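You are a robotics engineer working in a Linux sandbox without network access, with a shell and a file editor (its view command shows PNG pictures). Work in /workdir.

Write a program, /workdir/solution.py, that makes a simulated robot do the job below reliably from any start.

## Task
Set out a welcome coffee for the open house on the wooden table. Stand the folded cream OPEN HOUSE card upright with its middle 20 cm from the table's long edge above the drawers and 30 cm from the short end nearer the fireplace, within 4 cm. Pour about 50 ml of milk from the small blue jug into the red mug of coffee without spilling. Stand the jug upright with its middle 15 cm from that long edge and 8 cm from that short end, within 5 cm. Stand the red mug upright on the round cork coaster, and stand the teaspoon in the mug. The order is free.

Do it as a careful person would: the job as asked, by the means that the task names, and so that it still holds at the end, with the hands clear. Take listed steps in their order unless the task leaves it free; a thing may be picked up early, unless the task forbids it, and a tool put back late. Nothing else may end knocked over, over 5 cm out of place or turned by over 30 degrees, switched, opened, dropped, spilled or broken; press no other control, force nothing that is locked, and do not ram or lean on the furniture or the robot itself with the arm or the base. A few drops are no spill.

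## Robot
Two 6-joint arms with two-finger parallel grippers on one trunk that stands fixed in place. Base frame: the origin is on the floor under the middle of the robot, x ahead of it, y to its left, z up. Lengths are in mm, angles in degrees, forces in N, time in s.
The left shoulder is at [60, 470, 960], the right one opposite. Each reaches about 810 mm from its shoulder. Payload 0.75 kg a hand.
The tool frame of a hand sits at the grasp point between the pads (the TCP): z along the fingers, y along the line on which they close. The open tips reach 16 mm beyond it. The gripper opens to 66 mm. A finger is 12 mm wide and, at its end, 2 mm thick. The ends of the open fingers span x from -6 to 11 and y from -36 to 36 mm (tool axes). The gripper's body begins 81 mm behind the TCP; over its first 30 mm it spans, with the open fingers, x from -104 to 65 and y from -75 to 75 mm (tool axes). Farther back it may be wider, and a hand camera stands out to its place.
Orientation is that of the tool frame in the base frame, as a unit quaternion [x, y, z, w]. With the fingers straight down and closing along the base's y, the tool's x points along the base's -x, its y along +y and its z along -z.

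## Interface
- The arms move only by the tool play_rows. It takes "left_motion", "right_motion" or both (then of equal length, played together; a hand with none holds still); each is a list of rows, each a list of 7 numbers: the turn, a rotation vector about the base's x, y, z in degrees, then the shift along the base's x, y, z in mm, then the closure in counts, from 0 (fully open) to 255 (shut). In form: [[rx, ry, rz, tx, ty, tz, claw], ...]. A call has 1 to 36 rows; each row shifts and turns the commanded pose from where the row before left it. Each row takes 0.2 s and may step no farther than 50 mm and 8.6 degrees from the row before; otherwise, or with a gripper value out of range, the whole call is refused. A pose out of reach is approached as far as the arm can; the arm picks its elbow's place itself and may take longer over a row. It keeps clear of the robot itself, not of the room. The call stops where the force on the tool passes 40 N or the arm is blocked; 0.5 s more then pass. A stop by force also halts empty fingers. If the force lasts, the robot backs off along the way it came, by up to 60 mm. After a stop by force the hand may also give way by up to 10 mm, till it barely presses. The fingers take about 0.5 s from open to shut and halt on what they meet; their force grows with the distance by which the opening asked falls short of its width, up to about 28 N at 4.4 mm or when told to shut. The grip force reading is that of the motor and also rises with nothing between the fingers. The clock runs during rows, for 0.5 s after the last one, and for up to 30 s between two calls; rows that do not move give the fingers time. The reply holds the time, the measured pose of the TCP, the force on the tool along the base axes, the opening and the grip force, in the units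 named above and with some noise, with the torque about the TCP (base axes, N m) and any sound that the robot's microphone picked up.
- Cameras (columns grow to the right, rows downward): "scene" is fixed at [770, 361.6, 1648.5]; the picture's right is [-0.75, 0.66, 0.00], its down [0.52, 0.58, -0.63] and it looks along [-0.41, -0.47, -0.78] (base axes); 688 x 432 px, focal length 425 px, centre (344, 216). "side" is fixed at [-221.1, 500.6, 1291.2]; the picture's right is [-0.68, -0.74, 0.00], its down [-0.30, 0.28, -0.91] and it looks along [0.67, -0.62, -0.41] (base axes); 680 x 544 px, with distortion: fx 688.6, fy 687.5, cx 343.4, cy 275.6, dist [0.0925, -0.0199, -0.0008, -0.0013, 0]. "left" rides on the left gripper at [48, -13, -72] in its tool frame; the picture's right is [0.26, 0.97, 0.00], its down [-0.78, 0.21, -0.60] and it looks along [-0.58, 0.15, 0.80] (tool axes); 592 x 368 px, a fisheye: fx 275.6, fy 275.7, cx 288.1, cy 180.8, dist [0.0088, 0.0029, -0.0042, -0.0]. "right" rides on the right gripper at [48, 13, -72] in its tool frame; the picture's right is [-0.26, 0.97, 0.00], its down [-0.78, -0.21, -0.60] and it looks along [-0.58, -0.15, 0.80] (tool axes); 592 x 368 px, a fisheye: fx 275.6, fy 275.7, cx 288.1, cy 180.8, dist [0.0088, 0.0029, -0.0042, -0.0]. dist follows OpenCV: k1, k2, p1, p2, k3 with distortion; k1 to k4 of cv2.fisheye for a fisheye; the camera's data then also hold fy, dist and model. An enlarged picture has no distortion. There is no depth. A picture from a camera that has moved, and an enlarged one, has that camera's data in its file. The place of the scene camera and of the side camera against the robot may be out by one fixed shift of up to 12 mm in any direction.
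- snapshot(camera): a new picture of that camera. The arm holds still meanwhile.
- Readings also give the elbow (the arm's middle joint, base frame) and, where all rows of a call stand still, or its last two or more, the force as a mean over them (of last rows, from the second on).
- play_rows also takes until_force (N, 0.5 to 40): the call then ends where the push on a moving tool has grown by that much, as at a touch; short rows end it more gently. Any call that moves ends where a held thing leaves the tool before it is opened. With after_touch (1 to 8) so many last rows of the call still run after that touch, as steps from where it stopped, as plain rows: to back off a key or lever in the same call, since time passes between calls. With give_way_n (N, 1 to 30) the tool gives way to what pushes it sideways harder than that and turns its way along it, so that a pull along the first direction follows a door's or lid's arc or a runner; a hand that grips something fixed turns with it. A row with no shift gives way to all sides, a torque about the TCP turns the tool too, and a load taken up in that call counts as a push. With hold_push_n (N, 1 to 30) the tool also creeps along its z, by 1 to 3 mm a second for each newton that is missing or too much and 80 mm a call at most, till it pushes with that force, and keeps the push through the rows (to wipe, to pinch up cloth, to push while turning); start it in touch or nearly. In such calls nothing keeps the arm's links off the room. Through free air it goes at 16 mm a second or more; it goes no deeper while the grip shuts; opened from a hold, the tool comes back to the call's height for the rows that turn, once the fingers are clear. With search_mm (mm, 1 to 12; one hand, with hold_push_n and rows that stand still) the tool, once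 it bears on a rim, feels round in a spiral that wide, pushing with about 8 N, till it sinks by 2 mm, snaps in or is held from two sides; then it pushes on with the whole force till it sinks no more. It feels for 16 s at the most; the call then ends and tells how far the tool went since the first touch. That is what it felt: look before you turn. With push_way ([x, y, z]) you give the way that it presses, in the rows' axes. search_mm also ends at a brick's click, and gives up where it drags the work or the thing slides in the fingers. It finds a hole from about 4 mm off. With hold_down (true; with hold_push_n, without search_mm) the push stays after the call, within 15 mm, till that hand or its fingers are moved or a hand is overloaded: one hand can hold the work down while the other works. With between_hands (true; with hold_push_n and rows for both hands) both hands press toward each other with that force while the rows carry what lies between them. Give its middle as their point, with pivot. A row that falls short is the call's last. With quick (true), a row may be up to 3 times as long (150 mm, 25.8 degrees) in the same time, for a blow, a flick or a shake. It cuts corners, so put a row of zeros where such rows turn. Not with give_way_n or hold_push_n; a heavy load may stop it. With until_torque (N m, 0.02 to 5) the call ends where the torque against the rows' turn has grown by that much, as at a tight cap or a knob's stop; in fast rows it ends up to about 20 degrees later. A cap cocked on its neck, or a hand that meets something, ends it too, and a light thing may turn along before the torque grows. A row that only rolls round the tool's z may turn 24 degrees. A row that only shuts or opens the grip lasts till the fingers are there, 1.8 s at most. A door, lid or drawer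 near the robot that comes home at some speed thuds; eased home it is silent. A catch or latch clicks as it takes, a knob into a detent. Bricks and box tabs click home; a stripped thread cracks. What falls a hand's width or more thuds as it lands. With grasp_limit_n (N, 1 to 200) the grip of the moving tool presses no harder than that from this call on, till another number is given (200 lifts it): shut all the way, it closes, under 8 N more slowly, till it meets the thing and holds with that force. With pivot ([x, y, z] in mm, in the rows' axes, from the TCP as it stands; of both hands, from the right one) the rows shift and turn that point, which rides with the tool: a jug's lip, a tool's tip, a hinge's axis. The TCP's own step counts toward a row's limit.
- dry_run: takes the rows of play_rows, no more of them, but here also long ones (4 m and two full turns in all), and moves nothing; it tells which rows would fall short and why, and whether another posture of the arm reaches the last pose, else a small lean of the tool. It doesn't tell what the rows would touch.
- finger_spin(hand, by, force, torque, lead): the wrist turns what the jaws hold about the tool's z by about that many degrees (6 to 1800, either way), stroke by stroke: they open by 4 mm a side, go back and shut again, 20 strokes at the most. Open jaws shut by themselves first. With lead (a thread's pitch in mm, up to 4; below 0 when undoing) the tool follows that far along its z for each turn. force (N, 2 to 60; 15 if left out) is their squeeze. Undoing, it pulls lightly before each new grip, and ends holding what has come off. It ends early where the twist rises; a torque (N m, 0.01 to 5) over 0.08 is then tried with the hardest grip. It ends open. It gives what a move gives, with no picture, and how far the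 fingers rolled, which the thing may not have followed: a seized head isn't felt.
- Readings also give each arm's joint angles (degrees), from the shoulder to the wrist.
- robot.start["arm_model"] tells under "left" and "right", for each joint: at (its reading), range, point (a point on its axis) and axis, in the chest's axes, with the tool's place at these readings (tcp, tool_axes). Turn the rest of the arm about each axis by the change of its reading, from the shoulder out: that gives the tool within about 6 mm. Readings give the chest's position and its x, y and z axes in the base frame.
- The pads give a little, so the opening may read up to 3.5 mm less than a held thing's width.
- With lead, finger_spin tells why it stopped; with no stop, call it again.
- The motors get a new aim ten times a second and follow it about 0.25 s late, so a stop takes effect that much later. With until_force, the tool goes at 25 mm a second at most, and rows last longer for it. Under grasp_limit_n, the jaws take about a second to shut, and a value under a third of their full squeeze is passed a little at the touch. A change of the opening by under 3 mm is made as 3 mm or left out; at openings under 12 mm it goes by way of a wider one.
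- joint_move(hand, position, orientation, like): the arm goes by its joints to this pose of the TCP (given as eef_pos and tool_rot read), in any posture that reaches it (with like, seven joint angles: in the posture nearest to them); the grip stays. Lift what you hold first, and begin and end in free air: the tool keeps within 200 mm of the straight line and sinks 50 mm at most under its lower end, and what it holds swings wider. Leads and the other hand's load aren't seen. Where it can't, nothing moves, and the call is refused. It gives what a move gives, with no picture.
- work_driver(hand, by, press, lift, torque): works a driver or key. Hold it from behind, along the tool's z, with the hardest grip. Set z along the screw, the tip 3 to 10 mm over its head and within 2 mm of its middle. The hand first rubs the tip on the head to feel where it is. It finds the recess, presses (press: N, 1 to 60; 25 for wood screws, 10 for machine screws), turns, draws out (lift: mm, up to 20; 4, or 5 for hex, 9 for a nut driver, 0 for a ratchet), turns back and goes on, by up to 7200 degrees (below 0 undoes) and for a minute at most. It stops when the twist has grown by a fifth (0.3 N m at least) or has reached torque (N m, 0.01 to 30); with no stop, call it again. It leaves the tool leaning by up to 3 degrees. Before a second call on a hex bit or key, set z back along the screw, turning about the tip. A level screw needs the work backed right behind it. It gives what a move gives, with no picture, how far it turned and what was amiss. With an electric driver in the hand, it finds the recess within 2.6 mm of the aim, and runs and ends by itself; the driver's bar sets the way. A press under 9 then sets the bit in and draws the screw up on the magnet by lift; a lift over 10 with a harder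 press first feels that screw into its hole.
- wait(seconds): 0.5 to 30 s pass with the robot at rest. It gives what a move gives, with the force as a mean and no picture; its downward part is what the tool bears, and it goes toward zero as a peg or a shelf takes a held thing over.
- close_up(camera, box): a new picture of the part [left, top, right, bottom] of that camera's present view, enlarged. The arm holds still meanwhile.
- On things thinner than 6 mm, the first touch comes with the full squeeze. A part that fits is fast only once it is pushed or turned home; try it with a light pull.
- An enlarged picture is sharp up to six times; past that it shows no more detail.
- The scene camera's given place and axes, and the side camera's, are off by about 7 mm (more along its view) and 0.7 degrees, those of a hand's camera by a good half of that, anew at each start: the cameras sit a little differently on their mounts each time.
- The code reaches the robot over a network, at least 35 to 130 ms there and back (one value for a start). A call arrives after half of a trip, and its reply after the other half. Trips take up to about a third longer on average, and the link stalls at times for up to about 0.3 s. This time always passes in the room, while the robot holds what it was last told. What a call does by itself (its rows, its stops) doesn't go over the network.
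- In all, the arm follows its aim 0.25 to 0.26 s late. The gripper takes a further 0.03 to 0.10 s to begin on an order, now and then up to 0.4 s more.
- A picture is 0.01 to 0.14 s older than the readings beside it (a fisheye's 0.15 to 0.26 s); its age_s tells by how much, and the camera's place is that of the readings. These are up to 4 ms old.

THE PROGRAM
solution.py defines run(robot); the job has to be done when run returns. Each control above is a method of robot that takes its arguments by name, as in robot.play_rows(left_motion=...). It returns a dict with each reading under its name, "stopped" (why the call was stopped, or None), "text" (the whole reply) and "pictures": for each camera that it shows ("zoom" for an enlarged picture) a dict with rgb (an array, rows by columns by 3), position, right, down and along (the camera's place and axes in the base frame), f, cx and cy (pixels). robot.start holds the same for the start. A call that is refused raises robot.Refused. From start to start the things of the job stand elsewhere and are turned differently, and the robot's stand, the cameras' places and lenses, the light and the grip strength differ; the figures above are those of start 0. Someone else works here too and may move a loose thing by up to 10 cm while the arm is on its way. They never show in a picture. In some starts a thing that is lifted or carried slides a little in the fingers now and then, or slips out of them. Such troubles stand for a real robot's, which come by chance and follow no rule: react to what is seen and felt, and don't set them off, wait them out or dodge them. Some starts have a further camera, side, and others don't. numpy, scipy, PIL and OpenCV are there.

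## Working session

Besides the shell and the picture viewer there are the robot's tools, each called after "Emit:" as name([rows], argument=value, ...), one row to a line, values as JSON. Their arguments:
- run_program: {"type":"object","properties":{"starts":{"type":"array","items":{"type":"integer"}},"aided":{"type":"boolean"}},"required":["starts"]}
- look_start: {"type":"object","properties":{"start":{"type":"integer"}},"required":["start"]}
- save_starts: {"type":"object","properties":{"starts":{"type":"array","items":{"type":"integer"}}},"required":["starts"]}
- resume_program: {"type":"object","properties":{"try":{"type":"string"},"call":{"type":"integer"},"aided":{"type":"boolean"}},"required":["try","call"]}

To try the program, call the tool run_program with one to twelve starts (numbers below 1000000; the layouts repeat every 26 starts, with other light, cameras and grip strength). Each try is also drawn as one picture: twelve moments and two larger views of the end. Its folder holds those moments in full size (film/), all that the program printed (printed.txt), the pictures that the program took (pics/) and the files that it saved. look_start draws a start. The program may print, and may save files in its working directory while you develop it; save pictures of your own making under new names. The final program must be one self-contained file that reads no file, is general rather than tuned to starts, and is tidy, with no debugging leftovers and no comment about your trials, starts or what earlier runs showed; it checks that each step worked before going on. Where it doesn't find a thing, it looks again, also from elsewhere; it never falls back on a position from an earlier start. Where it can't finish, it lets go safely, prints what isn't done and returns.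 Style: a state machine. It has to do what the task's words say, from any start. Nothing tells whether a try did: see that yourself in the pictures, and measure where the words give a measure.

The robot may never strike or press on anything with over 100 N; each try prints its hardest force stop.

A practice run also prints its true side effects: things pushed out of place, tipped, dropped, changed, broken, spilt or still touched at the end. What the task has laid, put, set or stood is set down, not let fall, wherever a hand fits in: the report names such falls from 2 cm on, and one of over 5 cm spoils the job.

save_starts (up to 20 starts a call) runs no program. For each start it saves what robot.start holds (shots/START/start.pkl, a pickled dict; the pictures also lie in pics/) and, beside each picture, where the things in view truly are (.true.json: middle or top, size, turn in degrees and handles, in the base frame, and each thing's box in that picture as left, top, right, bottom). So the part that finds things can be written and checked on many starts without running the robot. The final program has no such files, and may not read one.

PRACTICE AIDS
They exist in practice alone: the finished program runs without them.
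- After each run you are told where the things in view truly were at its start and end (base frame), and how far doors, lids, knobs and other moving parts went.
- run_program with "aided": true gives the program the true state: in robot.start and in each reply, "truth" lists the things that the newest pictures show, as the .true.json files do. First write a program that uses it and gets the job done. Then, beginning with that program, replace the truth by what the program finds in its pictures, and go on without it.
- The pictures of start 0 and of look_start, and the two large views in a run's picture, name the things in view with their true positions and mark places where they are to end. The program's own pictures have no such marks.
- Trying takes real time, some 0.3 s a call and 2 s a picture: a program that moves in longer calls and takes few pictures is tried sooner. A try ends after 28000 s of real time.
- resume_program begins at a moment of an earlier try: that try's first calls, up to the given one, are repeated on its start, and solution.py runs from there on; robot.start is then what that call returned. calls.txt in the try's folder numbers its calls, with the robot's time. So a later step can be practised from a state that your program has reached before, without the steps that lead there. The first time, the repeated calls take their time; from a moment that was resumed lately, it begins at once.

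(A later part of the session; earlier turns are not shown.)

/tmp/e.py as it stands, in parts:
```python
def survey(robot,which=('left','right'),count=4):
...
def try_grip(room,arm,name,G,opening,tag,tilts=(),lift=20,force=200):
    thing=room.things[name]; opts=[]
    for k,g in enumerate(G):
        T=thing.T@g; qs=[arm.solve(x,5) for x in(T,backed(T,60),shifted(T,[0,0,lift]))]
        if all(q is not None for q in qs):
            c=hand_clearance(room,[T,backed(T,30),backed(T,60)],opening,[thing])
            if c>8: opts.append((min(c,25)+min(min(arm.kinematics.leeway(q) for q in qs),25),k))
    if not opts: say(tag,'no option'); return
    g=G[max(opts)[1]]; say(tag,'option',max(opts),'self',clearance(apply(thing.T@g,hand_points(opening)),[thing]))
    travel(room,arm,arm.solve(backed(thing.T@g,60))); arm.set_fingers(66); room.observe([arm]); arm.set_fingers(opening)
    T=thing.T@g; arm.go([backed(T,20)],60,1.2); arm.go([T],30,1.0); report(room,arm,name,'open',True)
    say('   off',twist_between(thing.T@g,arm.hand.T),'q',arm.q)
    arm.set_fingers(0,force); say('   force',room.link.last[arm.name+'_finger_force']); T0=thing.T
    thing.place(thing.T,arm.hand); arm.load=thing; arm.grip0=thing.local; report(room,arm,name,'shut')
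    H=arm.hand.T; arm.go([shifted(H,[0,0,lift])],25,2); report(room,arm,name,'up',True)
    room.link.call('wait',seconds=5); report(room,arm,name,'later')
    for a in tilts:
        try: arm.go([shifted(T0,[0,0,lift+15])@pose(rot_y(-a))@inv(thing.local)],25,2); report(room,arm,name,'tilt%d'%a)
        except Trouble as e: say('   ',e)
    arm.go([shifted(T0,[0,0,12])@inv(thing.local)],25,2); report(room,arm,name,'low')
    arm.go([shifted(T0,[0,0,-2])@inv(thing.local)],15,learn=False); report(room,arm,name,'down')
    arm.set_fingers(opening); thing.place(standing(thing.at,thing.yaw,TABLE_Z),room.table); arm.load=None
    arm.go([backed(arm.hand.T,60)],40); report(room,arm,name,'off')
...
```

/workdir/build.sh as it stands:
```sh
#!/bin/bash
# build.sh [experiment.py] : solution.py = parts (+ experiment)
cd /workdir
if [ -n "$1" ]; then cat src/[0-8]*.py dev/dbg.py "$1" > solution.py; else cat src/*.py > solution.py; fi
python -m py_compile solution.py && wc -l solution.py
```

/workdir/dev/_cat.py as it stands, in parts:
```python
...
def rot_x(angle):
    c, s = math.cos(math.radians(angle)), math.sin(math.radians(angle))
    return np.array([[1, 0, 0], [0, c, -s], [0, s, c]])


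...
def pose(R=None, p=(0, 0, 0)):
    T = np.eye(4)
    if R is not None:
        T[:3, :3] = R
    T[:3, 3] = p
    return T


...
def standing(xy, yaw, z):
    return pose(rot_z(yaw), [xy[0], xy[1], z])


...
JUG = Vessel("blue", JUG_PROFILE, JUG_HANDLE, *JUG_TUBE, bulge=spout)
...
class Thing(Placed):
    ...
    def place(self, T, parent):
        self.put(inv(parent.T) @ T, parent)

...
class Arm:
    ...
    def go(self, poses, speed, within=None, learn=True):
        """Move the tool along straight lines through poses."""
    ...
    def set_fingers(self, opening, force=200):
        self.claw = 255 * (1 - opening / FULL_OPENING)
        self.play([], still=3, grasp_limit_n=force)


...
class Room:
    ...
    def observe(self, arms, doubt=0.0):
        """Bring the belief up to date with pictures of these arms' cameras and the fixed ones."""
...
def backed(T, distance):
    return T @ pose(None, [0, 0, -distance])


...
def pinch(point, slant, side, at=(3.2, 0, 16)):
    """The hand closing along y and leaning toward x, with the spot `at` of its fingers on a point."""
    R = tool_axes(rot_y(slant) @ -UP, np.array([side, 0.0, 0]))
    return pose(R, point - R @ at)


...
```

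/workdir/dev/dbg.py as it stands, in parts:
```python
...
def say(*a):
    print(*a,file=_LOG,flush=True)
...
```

View /workdir/m1.png

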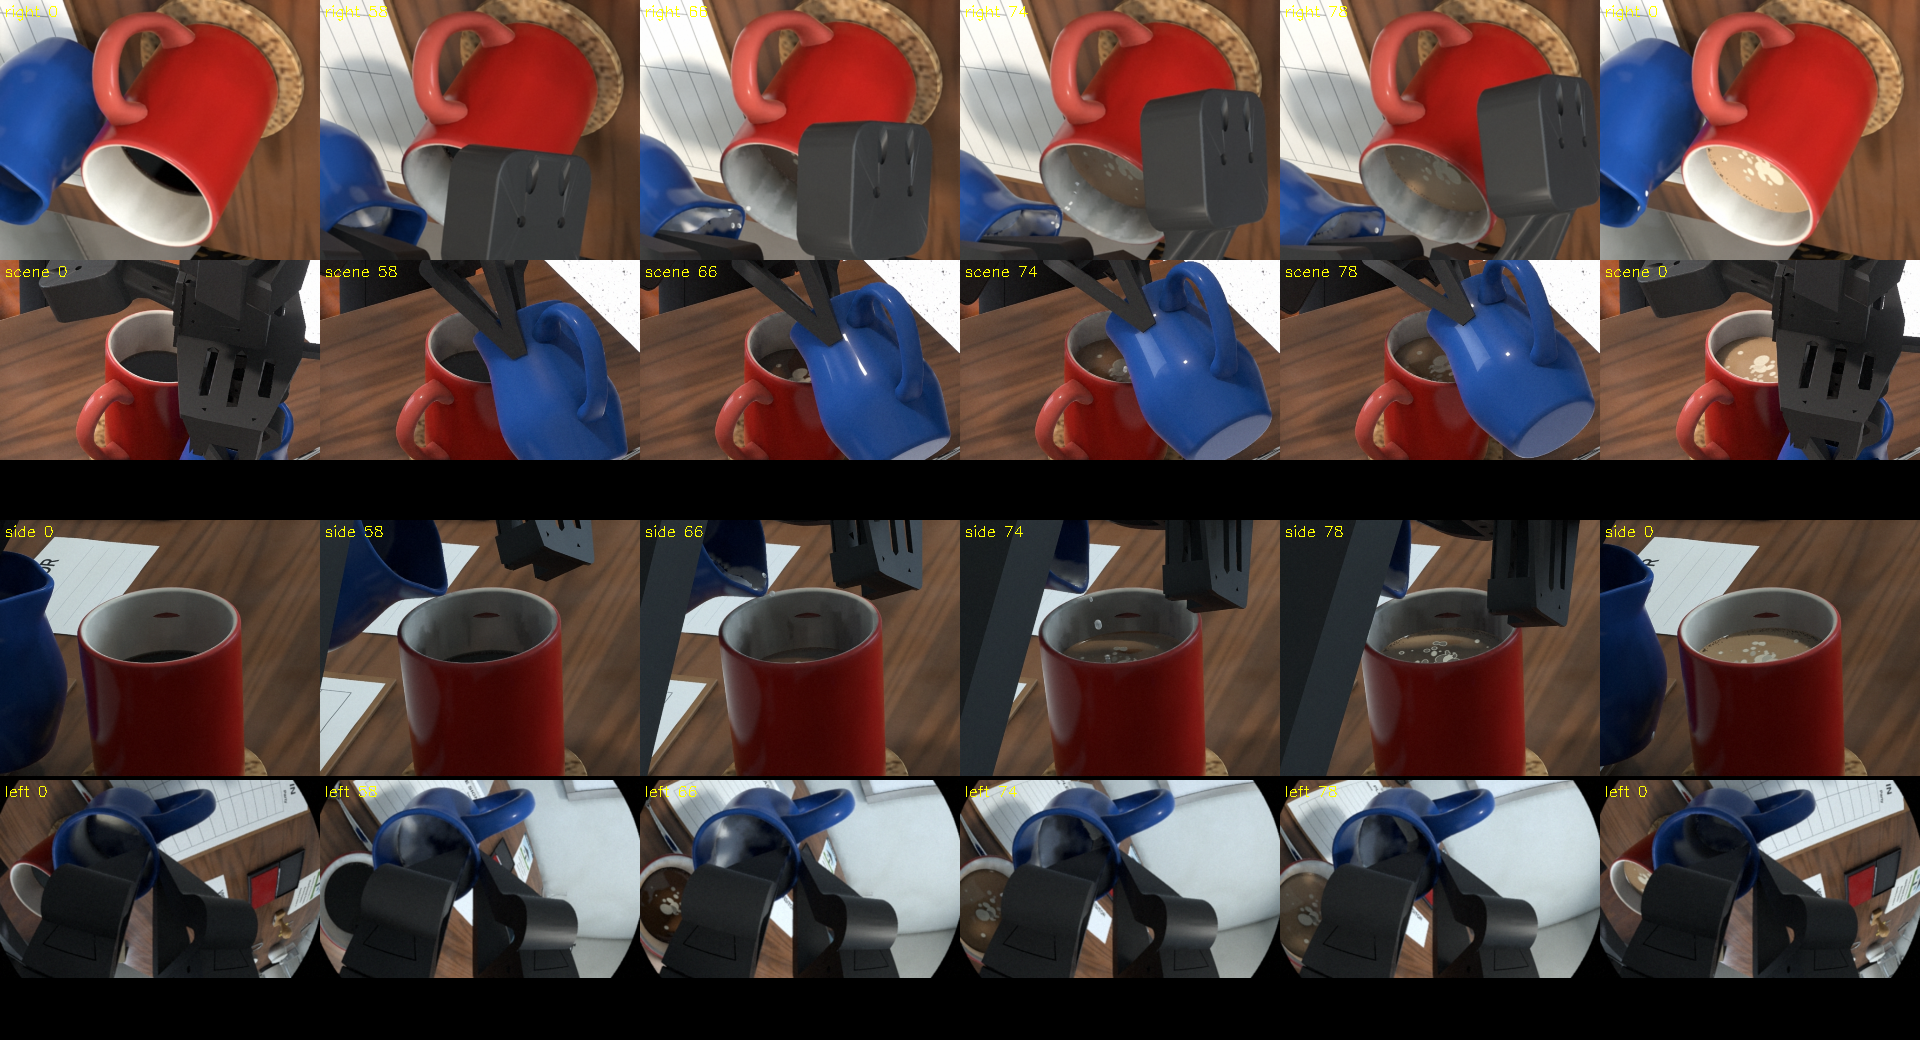

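View /workdir/m2.png

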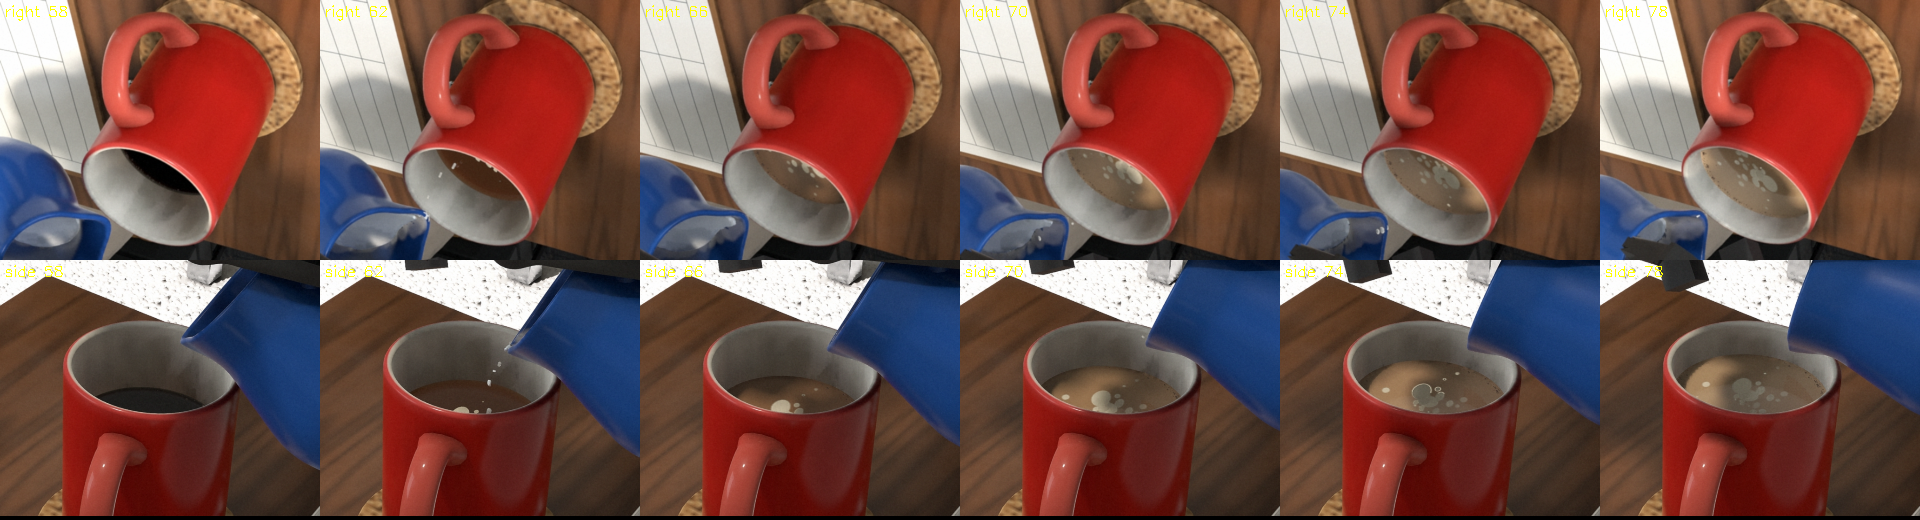

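```bash
cd /workdir
cd dev; cat > e9.py <<'E'
def card_grip(slant,roll,side,x=0,z=43):
    return pose(None,[0,0,z+3])@pose(rot_x(roll))@pinch([x,0,-3],slant,side)
def run(robot):
    link,room=survey(robot,('right',)); arm=link.arms[1]; card=room.things['card']
    for slant,roll,force,z in((30,0,200,43),(30,0,8,38),(42,12,200,43),(20,22,200,43),(30,30,10,40)):
        G=[card_grip(s*slant,r*roll,side,0,z) for s in(1,-1) for r in(1,-1) for side in(1,-1)]
        say('=====',slant,roll,force,z)
        try: try_grip(room,arm,'card',G,34,'c',(),20,force)
        except Trouble as e: say(e)
E
cd ..; cat dev/common.py dev/e9.py > /tmp/e.py; ./build.sh /tmp/e.py
```

```text
1489 solution.py
```

Emit:
run_program(starts=[5], aided=true)

```text
start 5: the program ran to its end; ended at 372 s after 308 calls; force stops 0; side effects: none; picture: runs/016_start5/film.png
truly, at the start (base frame, mm): open house sign middle [533.0, -60.0, 788.0], turned 23.0 degrees; milk jug middle [310.0, 197.0, 810.0], turned 45.0 degrees; mug middle [392.0, 75.0, 807.0], turned -48.0 degrees; coaster top [453.0, 198.0, 766.0], turned 45.0 degrees; teaspoon middle [431.0, 304.0, 767.0], turned 135.0 degrees; coaster middle [453.0, 198.0, 763.0], turned 45.0 degrees
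truly, at the end (base frame, mm): open house sign middle [538.0, -55.0, 788.0], turned 22.0 degrees; milk jug middle [310.0, 197.0, 810.0], turned 45.0 degrees; mug middle [392.0, 75.0, 807.0], turned -48.0 degrees; coaster top [453.0, 198.0, 766.0], turned 45.0 degrees; teaspoon middle [431.0, 304.0, 767.0], turned 135.0 degrees; coaster middle [453.0, 198.0, 763.0], turned 45.0 degrees; left table drawer middle [672.0, 36.0, 654.0], slid to 0.0 (shut 0.0, open 330.0); visitor card middle [700.0, 148.0, 760.0], its own corners [[628.0, 166.0, 760.0], [718.0, 77.0, 760.0], [772.0, 130.0, 760.0], [682.0, 220.0, 760.0]], 100% lying open; red zero key middle [798.0, 7.0, 783.0], slid to -0.0 (shut 0.0, open 6.0); count key middle [821.0, -16.0, 783.0], slid to -0.0 (shut 0.0, open 6.0); pen middle [796.0, 95.0, 765.0], turned 49.0 degrees; visitor counter middle [829.0, 9.0, 785.0], turned 45.0 degrees; ones wheel middle [848.0, 17.0, 792.0], turned to -0.0 degrees (shut -10.0, open 334.0); left number wheel middle [891.0, -72.0, 790.0], turned to 0.0 degrees (shut 0.0, open 360.0); middle number wheel middle [904.0, -86.0, 790.0], turned to 0.0 degrees (shut 0.0, open 360.0); ink pad middle [788.0, 223.0, 766.0], turned 45.0 degrees
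truly, parts that move: red zero key slides from 0 (shut) to 6 (open) mm: -0 at the start, -0 to -0 on the way, -0 at the end; count key slides from 0 (shut) to 6 (open) mm: -0 at the start, -0 to -0 on the way, -0 at the end; left table drawer slides from 0 (shut) to 330 (open) mm: 0 at the start, 0 to 0 on the way, 0 at the end; left number wheel turns from 0 (shut) to 360 (open) degrees: 0 at the start, 0 to 0 on the way, 0 at the end; ones wheel turns from -10 (shut) to 334 (open) degrees: -0 at the start, -0 to -0 on the way, -0 at the end; middle number wheel turns from 0 (shut) to 360 (open) degrees: 0 at the start, 0 to 0 on the way, 0 at the end; right number wheel turns from 0 (shut) to 360 (open) degrees: 0 at the start, 0 to 0 on the way, 0 at the end; tens wheel turns from -10 (shut) to 334 (open) degrees: -0 at the start, -0 to -0 on the way, -0 at the end
```

```bash
cd /workdir/runs/016_start5; cut -c1-170 log.txt; python -c "
import cv2,numpy as np,glob
ims=[cv2.imread(f) for f in sorted(glob.glob('v0*up.jpg'))]
w=max(i.shape[1] for i in ims)
cv2.imwrite('/workdir/m1.png',cv2.resize(np.vstack([np.pad(i,((0,0),(0,w-i.shape[1]),(0,0)))[:440] for i in ims]),None,fx=0.8,fy=0.8,interpolation=cv2.INTER_AREA))"
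```

```text
right mount True [-0.  -0.1 -0.2 -5.  -1.9 -6.2]  jug(-4.3  2.3  0.2) mug(-5.1  1.9 -0.3) coa(-6.0  2.1 -0.0) car(-5.9  3.1 -0.1) spo(-4.7  1.9  0.0) [-0.  -0.   0.2  0.5
===== 30 0 200 43
c option (np.float64(49.82063261915887), 6) self 9.83218536342863
   open w 34.0 est lean 0.0 z 760.0 true (0, [760.0, 815.0], [533.0, -60.0, 788.0], 23.0) grip  slack [ 0.   0.1  0.   0.  -0.6  0.1]
   off [ 0.  -0.4  0.   1.  -0.6  0.2] q [  45.3   45.1   73.1  -19.9   35.1 -143.7]
   force 33.1
   shut w 9.9 est lean 0.4 z 759.7 true (0, [760.0, 815.0], [534.0, -60.0, 788.0], 23.0) grip [-0.2  0.2 -0.1  0.5  0.4  1. ] slack [-0.   0.1 -0.  -0.5 -0.1  0.1]
the right arm was stopped: stopped in row 4 (right hand): the held thing left the tool; the commanded pose is now the measured one
===== 30 0 8 38
c option (50, 6) self 7.903154711216296
   open w 34.0 est lean 2.4 z 812.7 true (0, [760.0, 815.0], [535.0, -58.0, 788.0], 21.0) grip [-2.1 -0.7  1.7  7.  -5.5  5.7] slack [ 0.1 -0.1  0.  -0.3 -0.2  0.8]
   off [ 1.3 -0.8  2.6 -4.7 -9.5  7.9] q [  47.1   37.3   75.7  -20.1   41.9 -142.1]
   force 18.8
   shut w 0.0 est lean 6.4 z 809.3 true (0, [760.0, 815.0], [535.0, -58.0, 788.0], 21.0) grip [-0.9 -3.3 -2.9  0.1  2.3  3.8] slack [-0.  -0.1  0.1  0.   0.2  0.4]
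   up w 0.0 est lean 4.3 z 827.8 true (0, [760.0, 815.0], [535.0, -58.0, 788.0], 21.0) grip [ 0.7 -1.9 -2.7 -6.3  1.7  3.8] slack [ 0.  -0.1  0.1 -0.4  0.4  0.6]
   later w 0.0 est lean 2.7 z 832.0 true (0, [760.0, 815.0], [535.0, -58.0, 788.0], 21.0) grip [ 1.  -0.6 -2.8 -8.6  2.3  2.7] slack [-0.1  0.1  0.1 -0.8 -0.4 -0.1]
   low w 0.0 est lean 4.4 z 823.0 true (0, [760.0, 815.0], [535.0, -58.0, 788.0], 21.0) grip [ 0.6 -1.8 -4.8 -9.5  3.4  3.2] slack [ 0.  -0.   0.1  0.2  0.2  0.4]
   down w 0.0 est lean 6.7 z 807.0 true (0, [760.0, 815.0], [535.0, -58.0, 788.0], 21.0) grip [-0.9 -4.3 -8.2 -6.4  6.8  7. ] slack [ 0.  -0.   0.1 -0.1 -0.4  0.5]
   off w 34.0 est lean 0.0 z 760.0 true (0, [760.0, 815.0], [535.0, -58.0, 788.0], 21.0) grip  slack [ 0.   0.   0.  -0.7 -0.1  0.7]
===== 42 12 200 43
c option (np.float64(49.2363218927526), 6) self 6.684780785514812
   open w 34.0 est lean 0.0 z 760.1 true (0, [760.0, 815.0], [535.0, -58.0, 788.0], 21.0) grip  slack [-0.1 -0.2 -0.  -0.  -0.2  0.1]
   off [ 0.4 -0.5  0.2  0.3  1.5  4.5] q [  50.7   45.3   78.7  -56.5   33.4 -113. ]
   force 32.6
   shut w 8.1 est lean 3.1 z 761.0 true (3, [760.0, 818.0], [536.0, -59.0, 789.0], 22.0) grip [-2.1 -0.  -2.4  0.4  2.5  0.2] slack [-0.1 -0.2  0.1  0.2 -0.2  0.1]
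the right arm was stopped: stopped in row 5 (right hand): the held thing left the tool; the commanded pose is now the measured one
===== 20 22 200 43
c option (np.float64(47.08157643888927), 5) self 5.110725706202589
   open w 34.0 est lean 15.1 z 828.9 true (0, [760.0, 815.0], [537.0, -55.0, 788.0], 22.0) grip [-0.6  3.6 -2.  -4.9  1.3 -5.7] slack [-0.   0.1 -0.1  0.1 -0.4  0.1]
   off [  64.3   43.5 -145.6    2.3    7.5    0.7] q [  49.1   42.2   64.9  -29.6   54.3 -112. ]
   force 26.3
   shut w 0.0 est lean 16.2 z 829.5 true (0, [760.0, 815.0], [537.0, -55.0, 788.0], 22.0) grip [ 1.3  0.3  0.3  2.7 -0.3  0.5] slack [-0.1 -0.2 -0.   0.2  1.1  0.1]
   up w 0.0 est lean 17.2 z 849.3 true (0, [760.0, 815.0], [537.0, -55.0, 788.0], 22.0) grip [ 1.9 -0.   1.   0.1 -0.6  0.2] slack [ 0.  -0.2  0.1 -0.4  1.7 -0.2]
   later w 0.0 est lean 18.7 z 853.4 true (0, [760.0, 815.0], [537.0, -55.0, 788.0], 22.0) grip [ 2.9  0.1  2.2 -2.1 -0.3 -0.9] slack [-0.  -0.2 -0.1  0.5  1.5  0.4]
   low w 0.0 est lean 15.5 z 839.9 true (0, [760.0, 815.0], [537.0, -55.0, 788.0], 22.0) grip [ 3.2  0.3  2.9 -1.2  0.  -0.5] slack [-0.1 -0.2  0.1  0.7  1.3 -0.2]
   down w 0.0 est lean 15.9 z 828.8 true (0, [760.0, 815.0], [537.0, -55.0, 788.0], 22.0) grip [ 4.4  0.7  2.8 -0.  -1.1 -1.4] slack [-0.1 -0.   0.2  0.8  2.5 -0.9]
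   off w 34.0 est lean 0.0 z 760.0 true (0, [760.0, 815.0], [537.0, -55.0, 788.0], 22.0) grip  slack [-0.1 -0.1  0.1 -0.   0.8  0.7]
===== 30 30 10 40
c option (np.float64(42.32932494525531), 5) self 1.156798568812679
   open w 34.0 est lean 0.0 z 760.0 true (0, [760.0, 815.0], [537.0, -55.0, 788.0], 22.0) grip  slack [ 0.2  0.1 -0.1  0.3  0.5  1.8]
   off [-2.   1.4 -1.3 -0.2 -6.1 -5.7] q [35.4 44.5 79.6 41.2 25.7 -9.8]
   force 7.7
   shut w 17.2 est lean 11.2 z 764.0 true (12, [760.0, 823.0], [538.0, -56.0, 792.0], 20.0) grip [-9.1 -1.4  7.1  0.   5.4  0.2] slack [ 0.3  0.1 -0.1 -0.5  1.4  1.1]
   up w 14.5 est lean 25.8 z 785.2 true (26, [774.0, 847.0], [537.0, -57.0, 811.0], 19.0) grip [-23.3  -3.8  12.5  -0.5  14.2   4. ] slack [-0.1  0.  -0.4 -0.6  0.1  1.2]
   later w 14.5 est lean 25.9 z 788.9 true (27, [777.0, 851.0], [537.0, -55.0, 814.0], 19.0) grip [-23.4  -3.9  12.6  -0.7  14.2   4.2] slack [-0.   0.1 -0.5 -0.7  1.2  0
   low w 14.5 est lean 0.3 z 779.2 true (1, [779.0, 836.0], [539.0, -56.0, 807.0], 21.0) grip [-23.6  -4.1  12.7  -0.8  14.2   4.1] slack [-0.   0.2 -0.5 -0.2  0.8  1.2]
   down w 14.5 est lean 0.5 z 766.7 true (1, [766.0, 823.0], [538.0, -54.0, 795.0], 22.0) grip [-23.7  -4.1  12.7  -0.8  14.2   4.3] slack [-0.2  0.1 -0.3 -0.8 -0.1  0.9]
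   off w 34.5 est lean 0.0 z 760.0 true (0, [760.0, 815.0], [538.0, -55.0, 788.0], 22.0) grip  slack [-0.2  0.2 -0.1  0.1 -0.4  0.9]
```

View /workdir/m1.png

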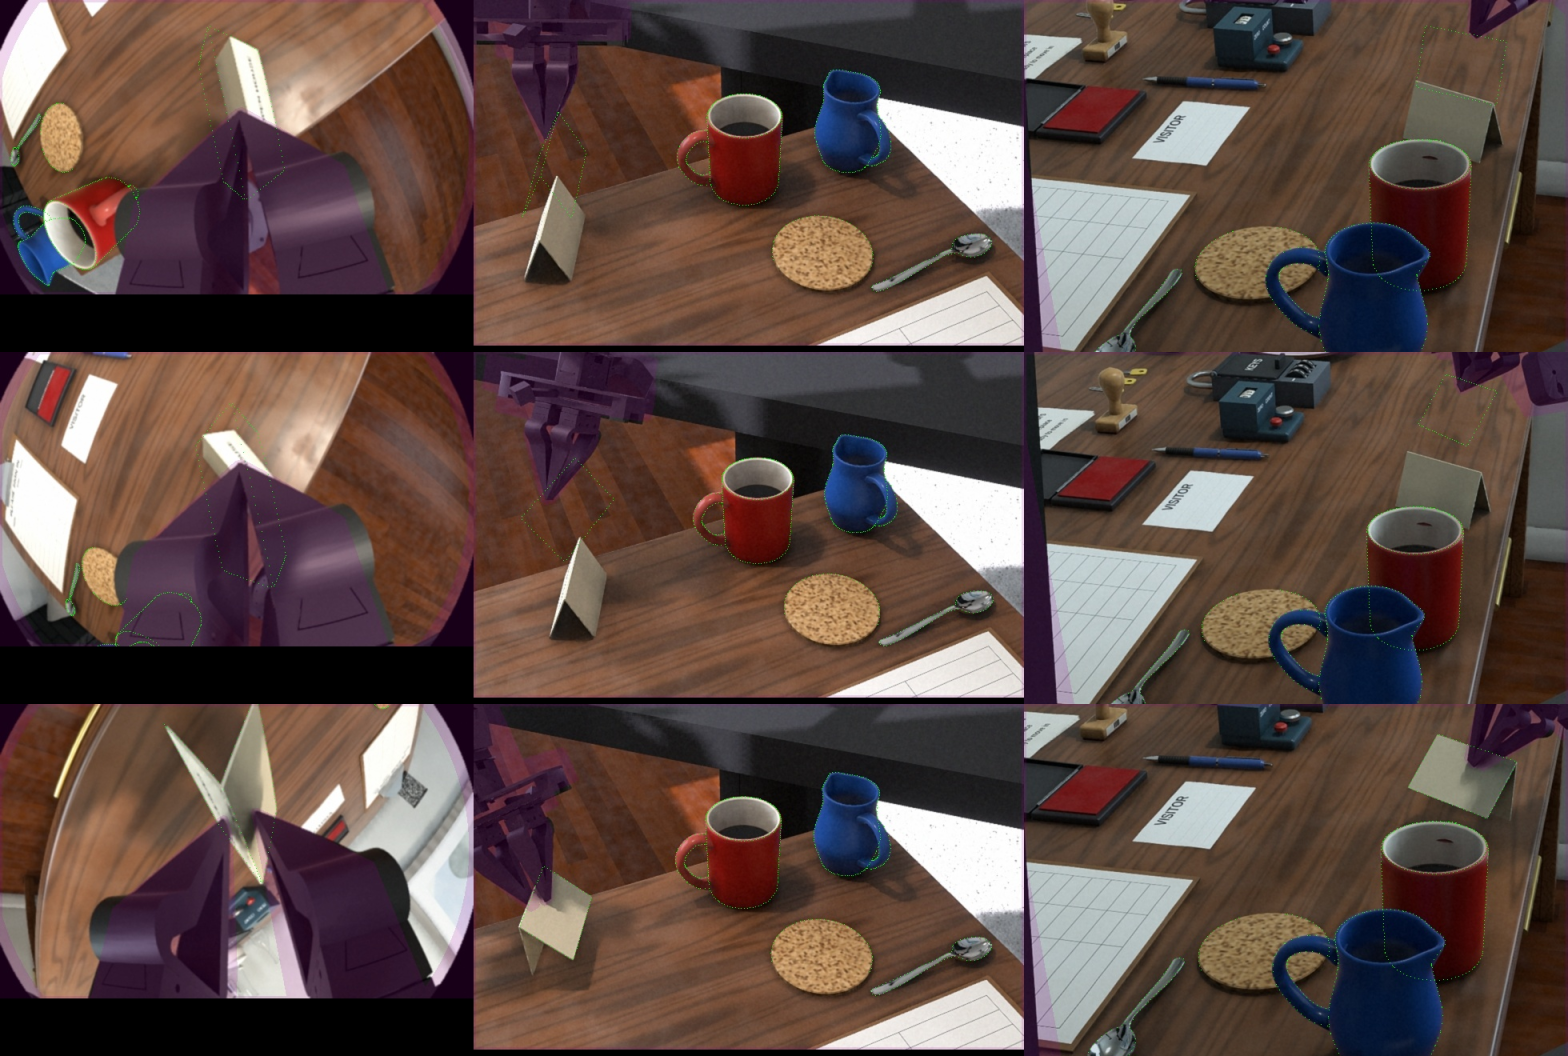

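```bash
cd /workdir/dev; sed -i "s/room.link.call('wait',seconds=5); report/room.link.call('wait',seconds=25); report/" common.py; cat > e9.py <<'E'
def card_grip(slant,roll,side,x=0,z=43):
    return pose(None,[0,0,z+3])@pose(rot_x(roll))@pinch([x,0,-3],slant,side)
def run(robot):
    link,room=survey(robot,('right',)); arm=link.arms[1]; card=room.things['card']
    for slant,roll,force,z in((30,0,4,34),(30,0,8,34),(30,0,14,34),(50,0,6,34),(25,20,5,34),(30,0,2,34),(45,15,5,38)):
        G=[card_grip(s*slant,r*roll,side,0,z) for s in(1,-1) for r in(1,-1) for side in(1,-1)]
        say('=====',slant,roll,force,z)
        try: try_grip(room,arm,'card',G,40,'c',(),20,force)
        except Trouble as e:
            say(e); arm.set_fingers(40); arm.load=None; card.place(standing(card.at,card.yaw,760),room.table); arm.go([backed(arm.hand.T,60)],40); room.observe([arm])
E
cd ..; cat dev/common.py dev/e9.py > /tmp/e.py; ./build.sh /tmp/e.py
```

```text
1490 solution.py
```

Emit:
run_program(starts=[5], aided=true)

```text
start 5: the program ran to its end; ended at 701 s after 508 calls; force stops 0; side effects: none; picture: runs/017_start5/film.png
truly, at the start (base frame, mm): open house sign middle [533.0, -60.0, 788.0], turned 23.0 degrees; milk jug middle [310.0, 197.0, 810.0], turned 45.0 degrees; mug middle [392.0, 75.0, 807.0], turned -48.0 degrees; coaster top [453.0, 198.0, 766.0], turned 45.0 degrees; teaspoon middle [431.0, 304.0, 767.0], turned 135.0 degrees; coaster middle [453.0, 198.0, 763.0], turned 45.0 degrees
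truly, at the end (base frame, mm): open house sign middle [537.0, -55.0, 788.0], turned 21.0 degrees; milk jug middle [310.0, 197.0, 810.0], turned 45.0 degrees; mug middle [392.0, 75.0, 807.0], turned -48.0 degrees; coaster top [453.0, 198.0, 766.0], turned 45.0 degrees; teaspoon middle [431.0, 304.0, 767.0], turned 135.0 degrees; coaster middle [453.0, 198.0, 763.0], turned 45.0 degrees; left table drawer middle [672.0, 36.0, 654.0], slid to 0.0 (shut 0.0, open 330.0); visitor card middle [700.0, 148.0, 760.0], its own corners [[628.0, 166.0, 760.0], [718.0, 77.0, 760.0], [772.0, 130.0, 760.0], [682.0, 220.0, 760.0]], 100% lying open; red zero key middle [798.0, 7.0, 783.0], slid to -0.0 (shut 0.0, open 6.0); count key middle [821.0, -16.0, 783.0], slid to -0.0 (shut 0.0, open 6.0); pen middle [796.0, 95.0, 765.0], turned 49.0 degrees; visitor counter middle [829.0, 9.0, 785.0], turned 45.0 degrees; ones wheel middle [848.0, 17.0, 792.0], turned to -0.0 degrees (shut -10.0, open 334.0); left number wheel middle [891.0, -72.0, 790.0], turned to 0.0 degrees (shut 0.0, open 360.0); middle number wheel middle [904.0, -86.0, 790.0], turned to 0.0 degrees (shut 0.0, open 360.0); ink pad middle [788.0, 223.0, 766.0], turned 45.0 degrees
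truly, parts that move: red zero key slides from 0 (shut) to 6 (open) mm: -0 at the start, -0 to -0 on the way, -0 at the end; count key slides from 0 (shut) to 6 (open) mm: -0 at the start, -0 to -0 on the way, -0 at the end; left table drawer slides from 0 (shut) to 330 (open) mm: 0 at the start, 0 to 0 on the way, 0 at the end; left number wheel turns from 0 (shut) to 360 (open) degrees: 0 at the start, 0 to 0 on the way, 0 at the end; ones wheel turns from -10 (shut) to 334 (open) degrees: -0 at the start, -0 to -0 on the way, -0 at the end; middle number wheel turns from 0 (shut) to 360 (open) degrees: 0 at the start, 0 to 0 on the way, 0 at the end; right number wheel turns from 0 (shut) to 360 (open) degrees: 0 at the start, 0 to 0 on the way, 0 at the end
```

```bash
cd /workdir/runs/017_start5; grep -v "   off \[\|option" log.txt | sed 's/slack.*//' | cut -c1-150
```

```text
right mount True [-0.  -0.  -0.2 -5.1 -1.9 -6.2]  jug(-4.3  2.2  0.2) mug(-5.1  1.8 -0.1) coa(-6.0  2.0 -0.0) car(-5.9  3.0 -0.1) spo(-4.6  1.9 -0.0) 
===== 30 0 4 34
   open w 40.0 est lean 0.1 z 760.0 true (0, [760.0, 815.0], [533.0, -60.0, 788.0], 23.0) grip  
   force 7.1
   shut w 20.9 est lean 0.4 z 760.2 true (0, [761.0, 816.0], [534.0, -61.0, 789.0], 23.0) grip [ 0.3  0.1  0.  -0.4  1.3 -0.3] 
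   up w 20.9 est lean 0.6 z 780.4 true (0, [781.0, 837.0], [534.0, -61.0, 809.0], 23.0) grip [ 0.3  0.9  0.1 -0.3  1.2  0. ] 
   later w 20.9 est lean 1.6 z 791.0 true (1, [791.0, 848.0], [537.0, -58.0, 819.0], 23.0) grip [ 0.2  0.7  0.  -0.4  1.3  0.2] 
   low w 20.9 est lean 0.6 z 773.4 true (1, [774.0, 830.0], [532.0, -60.0, 802.0], 23.0) grip [ 0.3  0.5  0.1 -0.3  1.3 -0.1] 
   down w 20.7 est lean 0.4 z 759.5 true (0, [760.0, 815.0], [533.0, -61.0, 788.0], 23.0) grip [ 0.7  0.7  0.2 -0.3  1.   0. ] 
   off w 39.8 est lean 0.0 z 760.0 true (0, [760.0, 815.0], [533.0, -60.0, 788.0], 23.0) grip  
===== 30 0 8 34
   open w 39.8 est lean 0.0 z 760.0 true (0, [760.0, 815.0], [533.0, -60.0, 788.0], 23.0) grip  
   force 8.6
   shut w 19.8 est lean 0.4 z 760.5 true (0, [761.0, 817.0], [533.0, -60.0, 789.0], 23.0) grip [ 0.3  0.  -0.3 -0.6 -1.8 -0.4] 
   up w 19.6 est lean 0.4 z 780.5 true (0, [781.0, 837.0], [533.0, -59.0, 809.0], 23.0) grip [ 0.1  0.4 -0.2 -0.7 -1.8  0.1] 
   later w 19.6 est lean 1.3 z 790.4 true (1, [790.0, 847.0], [535.0, -57.0, 819.0], 23.0) grip [ 0.2  0.2 -0.3 -0.8 -1.7 -0. ] 
   low w 19.6 est lean 0.3 z 774.3 true (0, [775.0, 831.0], [534.0, -60.0, 803.0], 23.0) grip [ 0.3  0.1 -0.2 -0.8 -1.8 -0.2] 
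   down w 19.6 est lean 0.4 z 759.6 true (0, [760.0, 815.0], [532.0, -60.0, 788.0], 22.0) grip [ 0.4  0.3 -0.2 -0.6 -1.7 -0.2] 
   off w 40.5 est lean 0.0 z 760.0 true (0, [760.0, 815.0], [533.0, -60.0, 788.0], 22.0) grip  
===== 30 0 14 34
   open w 40.5 est lean 0.0 z 760.0 true (0, [760.0, 815.0], [533.0, -60.0, 788.0], 22.0) grip  
   force 13.4
   shut w 18.6 est lean 0.3 z 760.4 true (0, [761.0, 816.0], [533.0, -60.0, 789.0], 22.0) grip [ 0.1  0.   0.1  0.3 -0.4 -0.7] 
   up w 18.6 est lean 0.5 z 780.8 true (0, [781.0, 837.0], [533.0, -61.0, 809.0], 22.0) grip [-0.   0.5  0.2  0.4 -0.5 -0.4] 
   later w 18.6 est lean 1.0 z 789.0 true (1, [789.0, 846.0], [534.0, -59.0, 817.0], 22.0) grip [ 0.1  0.5  0.1  0.3 -0.4 -0.3] 
   low w 18.6 est lean 0.4 z 771.7 true (0, [772.0, 828.0], [532.0, -59.0, 800.0], 22.0) grip [ 0.3  0.3  0.2  0.4 -0.4 -0.6] 
   down w 18.6 est lean 0.1 z 759.9 true (0, [760.0, 815.0], [531.0, -61.0, 788.0], 22.0) grip [ 0.2  0.7  0.1  0.4 -0.4 -0.5] 
   off w 40.5 est lean 0.0 z 760.0 true (0, [760.0, 815.0], [532.0, -61.0, 788.0], 22.0) grip  
===== 50 0 6 34
   open w 40.5 est lean 0.0 z 760.0 true (0, [760.0, 815.0], [531.0, -61.0, 788.0], 21.0) grip  
   force 3.7
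   shut w 19.8 est lean 1.0 z 761.3 true (0, [762.0, 818.0], [533.0, -61.0, 790.0], 21.0) grip [-0.  -0.4  0.4 -0.1 -1.1  0.1] 
   up w 19.8 est lean 0.9 z 781.6 true (0, [782.0, 838.0], [532.0, -61.0, 810.0], 21.0) grip [ 0.  -0.5  0.5  0.2 -1.   0.2] 
   later w 19.8 est lean 0.8 z 780.5 true (0, [781.0, 837.0], [533.0, -60.0, 809.0], 21.0) grip [ 0.1 -0.5  0.5 -0.3 -1.4 -0.8] 
   low w 19.8 est lean 0.3 z 771.9 true (0, [772.0, 828.0], [533.0, -60.0, 800.0], 21.0) grip [ 0.1 -0.2  0.4  0.9 -1.  -0. ] 
   down w 19.6 est lean 0.6 z 760.0 true (0, [760.0, 816.0], [531.0, -59.0, 788.0], 22.0) grip [-0.1 -0.5  0.4 -0.9 -1.7 -1.4] 
   off w 40.5 est lean 0.0 z 760.0 true (0, [760.0, 815.0], [531.0, -58.0, 788.0], 22.0) grip  
===== 25 20 5 34
   open w 40.0 est lean 0.0 z 760.0 true (0, [760.0, 815.0], [531.0, -58.0, 788.0], 22.0) grip  
   force 5.9
   shut w 15.0 est lean 6.7 z 761.9 true (7, [760.0, 821.0], [530.0, -53.0, 790.0], 22.0) grip [-5.6 -0.3  3.1 -0.5  8.1  1.2] 
   up w 13.1 est lean 16.8 z 782.1 true (17, [776.0, 843.0], [531.0, -51.0, 810.0], 22.0) grip [-14.6  -0.4   7.5   0.6  14.5   3.4] 
   later w 13.1 est lean 17.0 z 791.5 true (17, [784.0, 853.0], [533.0, -49.0, 819.0], 21.0) grip [-14.7  -0.1   7.6   0.9  14.6   3.4] 
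   low w 13.1 est lean 0.4 z 772.3 true (0, [773.0, 828.0], [532.0, -58.0, 800.0], 22.0) grip [-14.8  -0.2   7.7   0.9  14.6   3.4] 
   down w 12.9 est lean 0.3 z 759.7 true (0, [760.0, 815.0], [533.0, -57.0, 788.0], 22.0) grip [-14.5   0.2   7.7   1.2  14.4   3.2] 
   off w 39.8 est lean 0.0 z 760.0 true (0, [760.0, 815.0], [533.0, -57.0, 788.0], 22.0) grip  
===== 30 0 2 34
   open w 39.8 est lean 0.0 z 760.0 true (0, [760.0, 815.0], [533.0, -57.0, 788.0], 22.0) grip  
   force 4.5
   shut w 16.3 est lean 0.9 z 761.4 true (0, [762.0, 818.0], [533.0, -54.0, 790.0], 22.0) grip [ 0.4  0.1  0.4  0.8 -2.5 -0.7] 
   up w 16.3 est lean 0.6 z 783.8 true (0, [784.0, 840.0], [534.0, -53.0, 812.0], 22.0) grip [ 0.1  0.3  0.4  0.8 -2.5 -0.4] 
   later w 16.3 est lean 1.4 z 793.8 true (1, [793.0, 851.0], [536.0, -50.0, 822.0], 22.0) grip [ 0.1  0.1  0.3  0.7 -2.5 -0.4] 
   low w 16.1 est lean 0.3 z 769.9 true (0, [770.0, 826.0], [533.0, -57.0, 798.0], 22.0) grip [ 0.2  0.   0.3  0.6 -2.5 -0.5] 
   down w 16.1 est lean 0.4 z 759.7 true (0, [760.0, 815.0], [534.0, -55.0, 788.0], 22.0) grip [ 0.1  0.1  0.3  0.6 -2.5 -0.5] 
   off w 40.2 est lean 0.0 z 760.0 true (0, [760.0, 815.0], [534.0, -55.0, 788.0], 22.0) grip  
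===== 45 15 5 38
   open w 40.0 est lean 0.0 z 760.1 true (0, [760.0, 815.0], [534.0, -55.0, 788.0], 22.0) grip  
   force 7.3
   shut w 17.9 est lean 2.4 z 760.7 true (3, [760.0, 818.0], [535.0, -58.0, 789.0], 22.0) grip [ 1.6 -0.1 -1.9  0.7 -4.3  0.1] 
   up w 16.1 est lean 13.8 z 780.2 true (14, [775.0, 841.0], [537.0, -58.0, 808.0], 23.0) grip [  9.6  -0.3  -9.8   2.4 -10.3   1.8] 
   later w 16.1 est lean 13.8 z 789.7 true (13, [784.0, 851.0], [538.0, -55.0, 817.0], 22.0) grip [  9.7  -0.  -10.    2.9 -10.2   1.9] 
   low w 16.1 est lean 1.0 z 772.3 true (0, [773.0, 829.0], [534.0, -55.0, 801.0], 23.0) grip [  9.6  -0.4  -9.8   2.2 -10.3   2.2] 
   down w 16.1 est lean 0.3 z 759.9 true (1, [760.0, 816.0], [536.0, -55.0, 788.0], 22.0) grip [  9.4  -0.2  -9.9   2.3 -10.3   2. ] 
   off w 40.0 est lean 0.0 z 760.0 true (0, [760.0, 815.0], [537.0, -55.0, 788.0], 21.0) grip  
```

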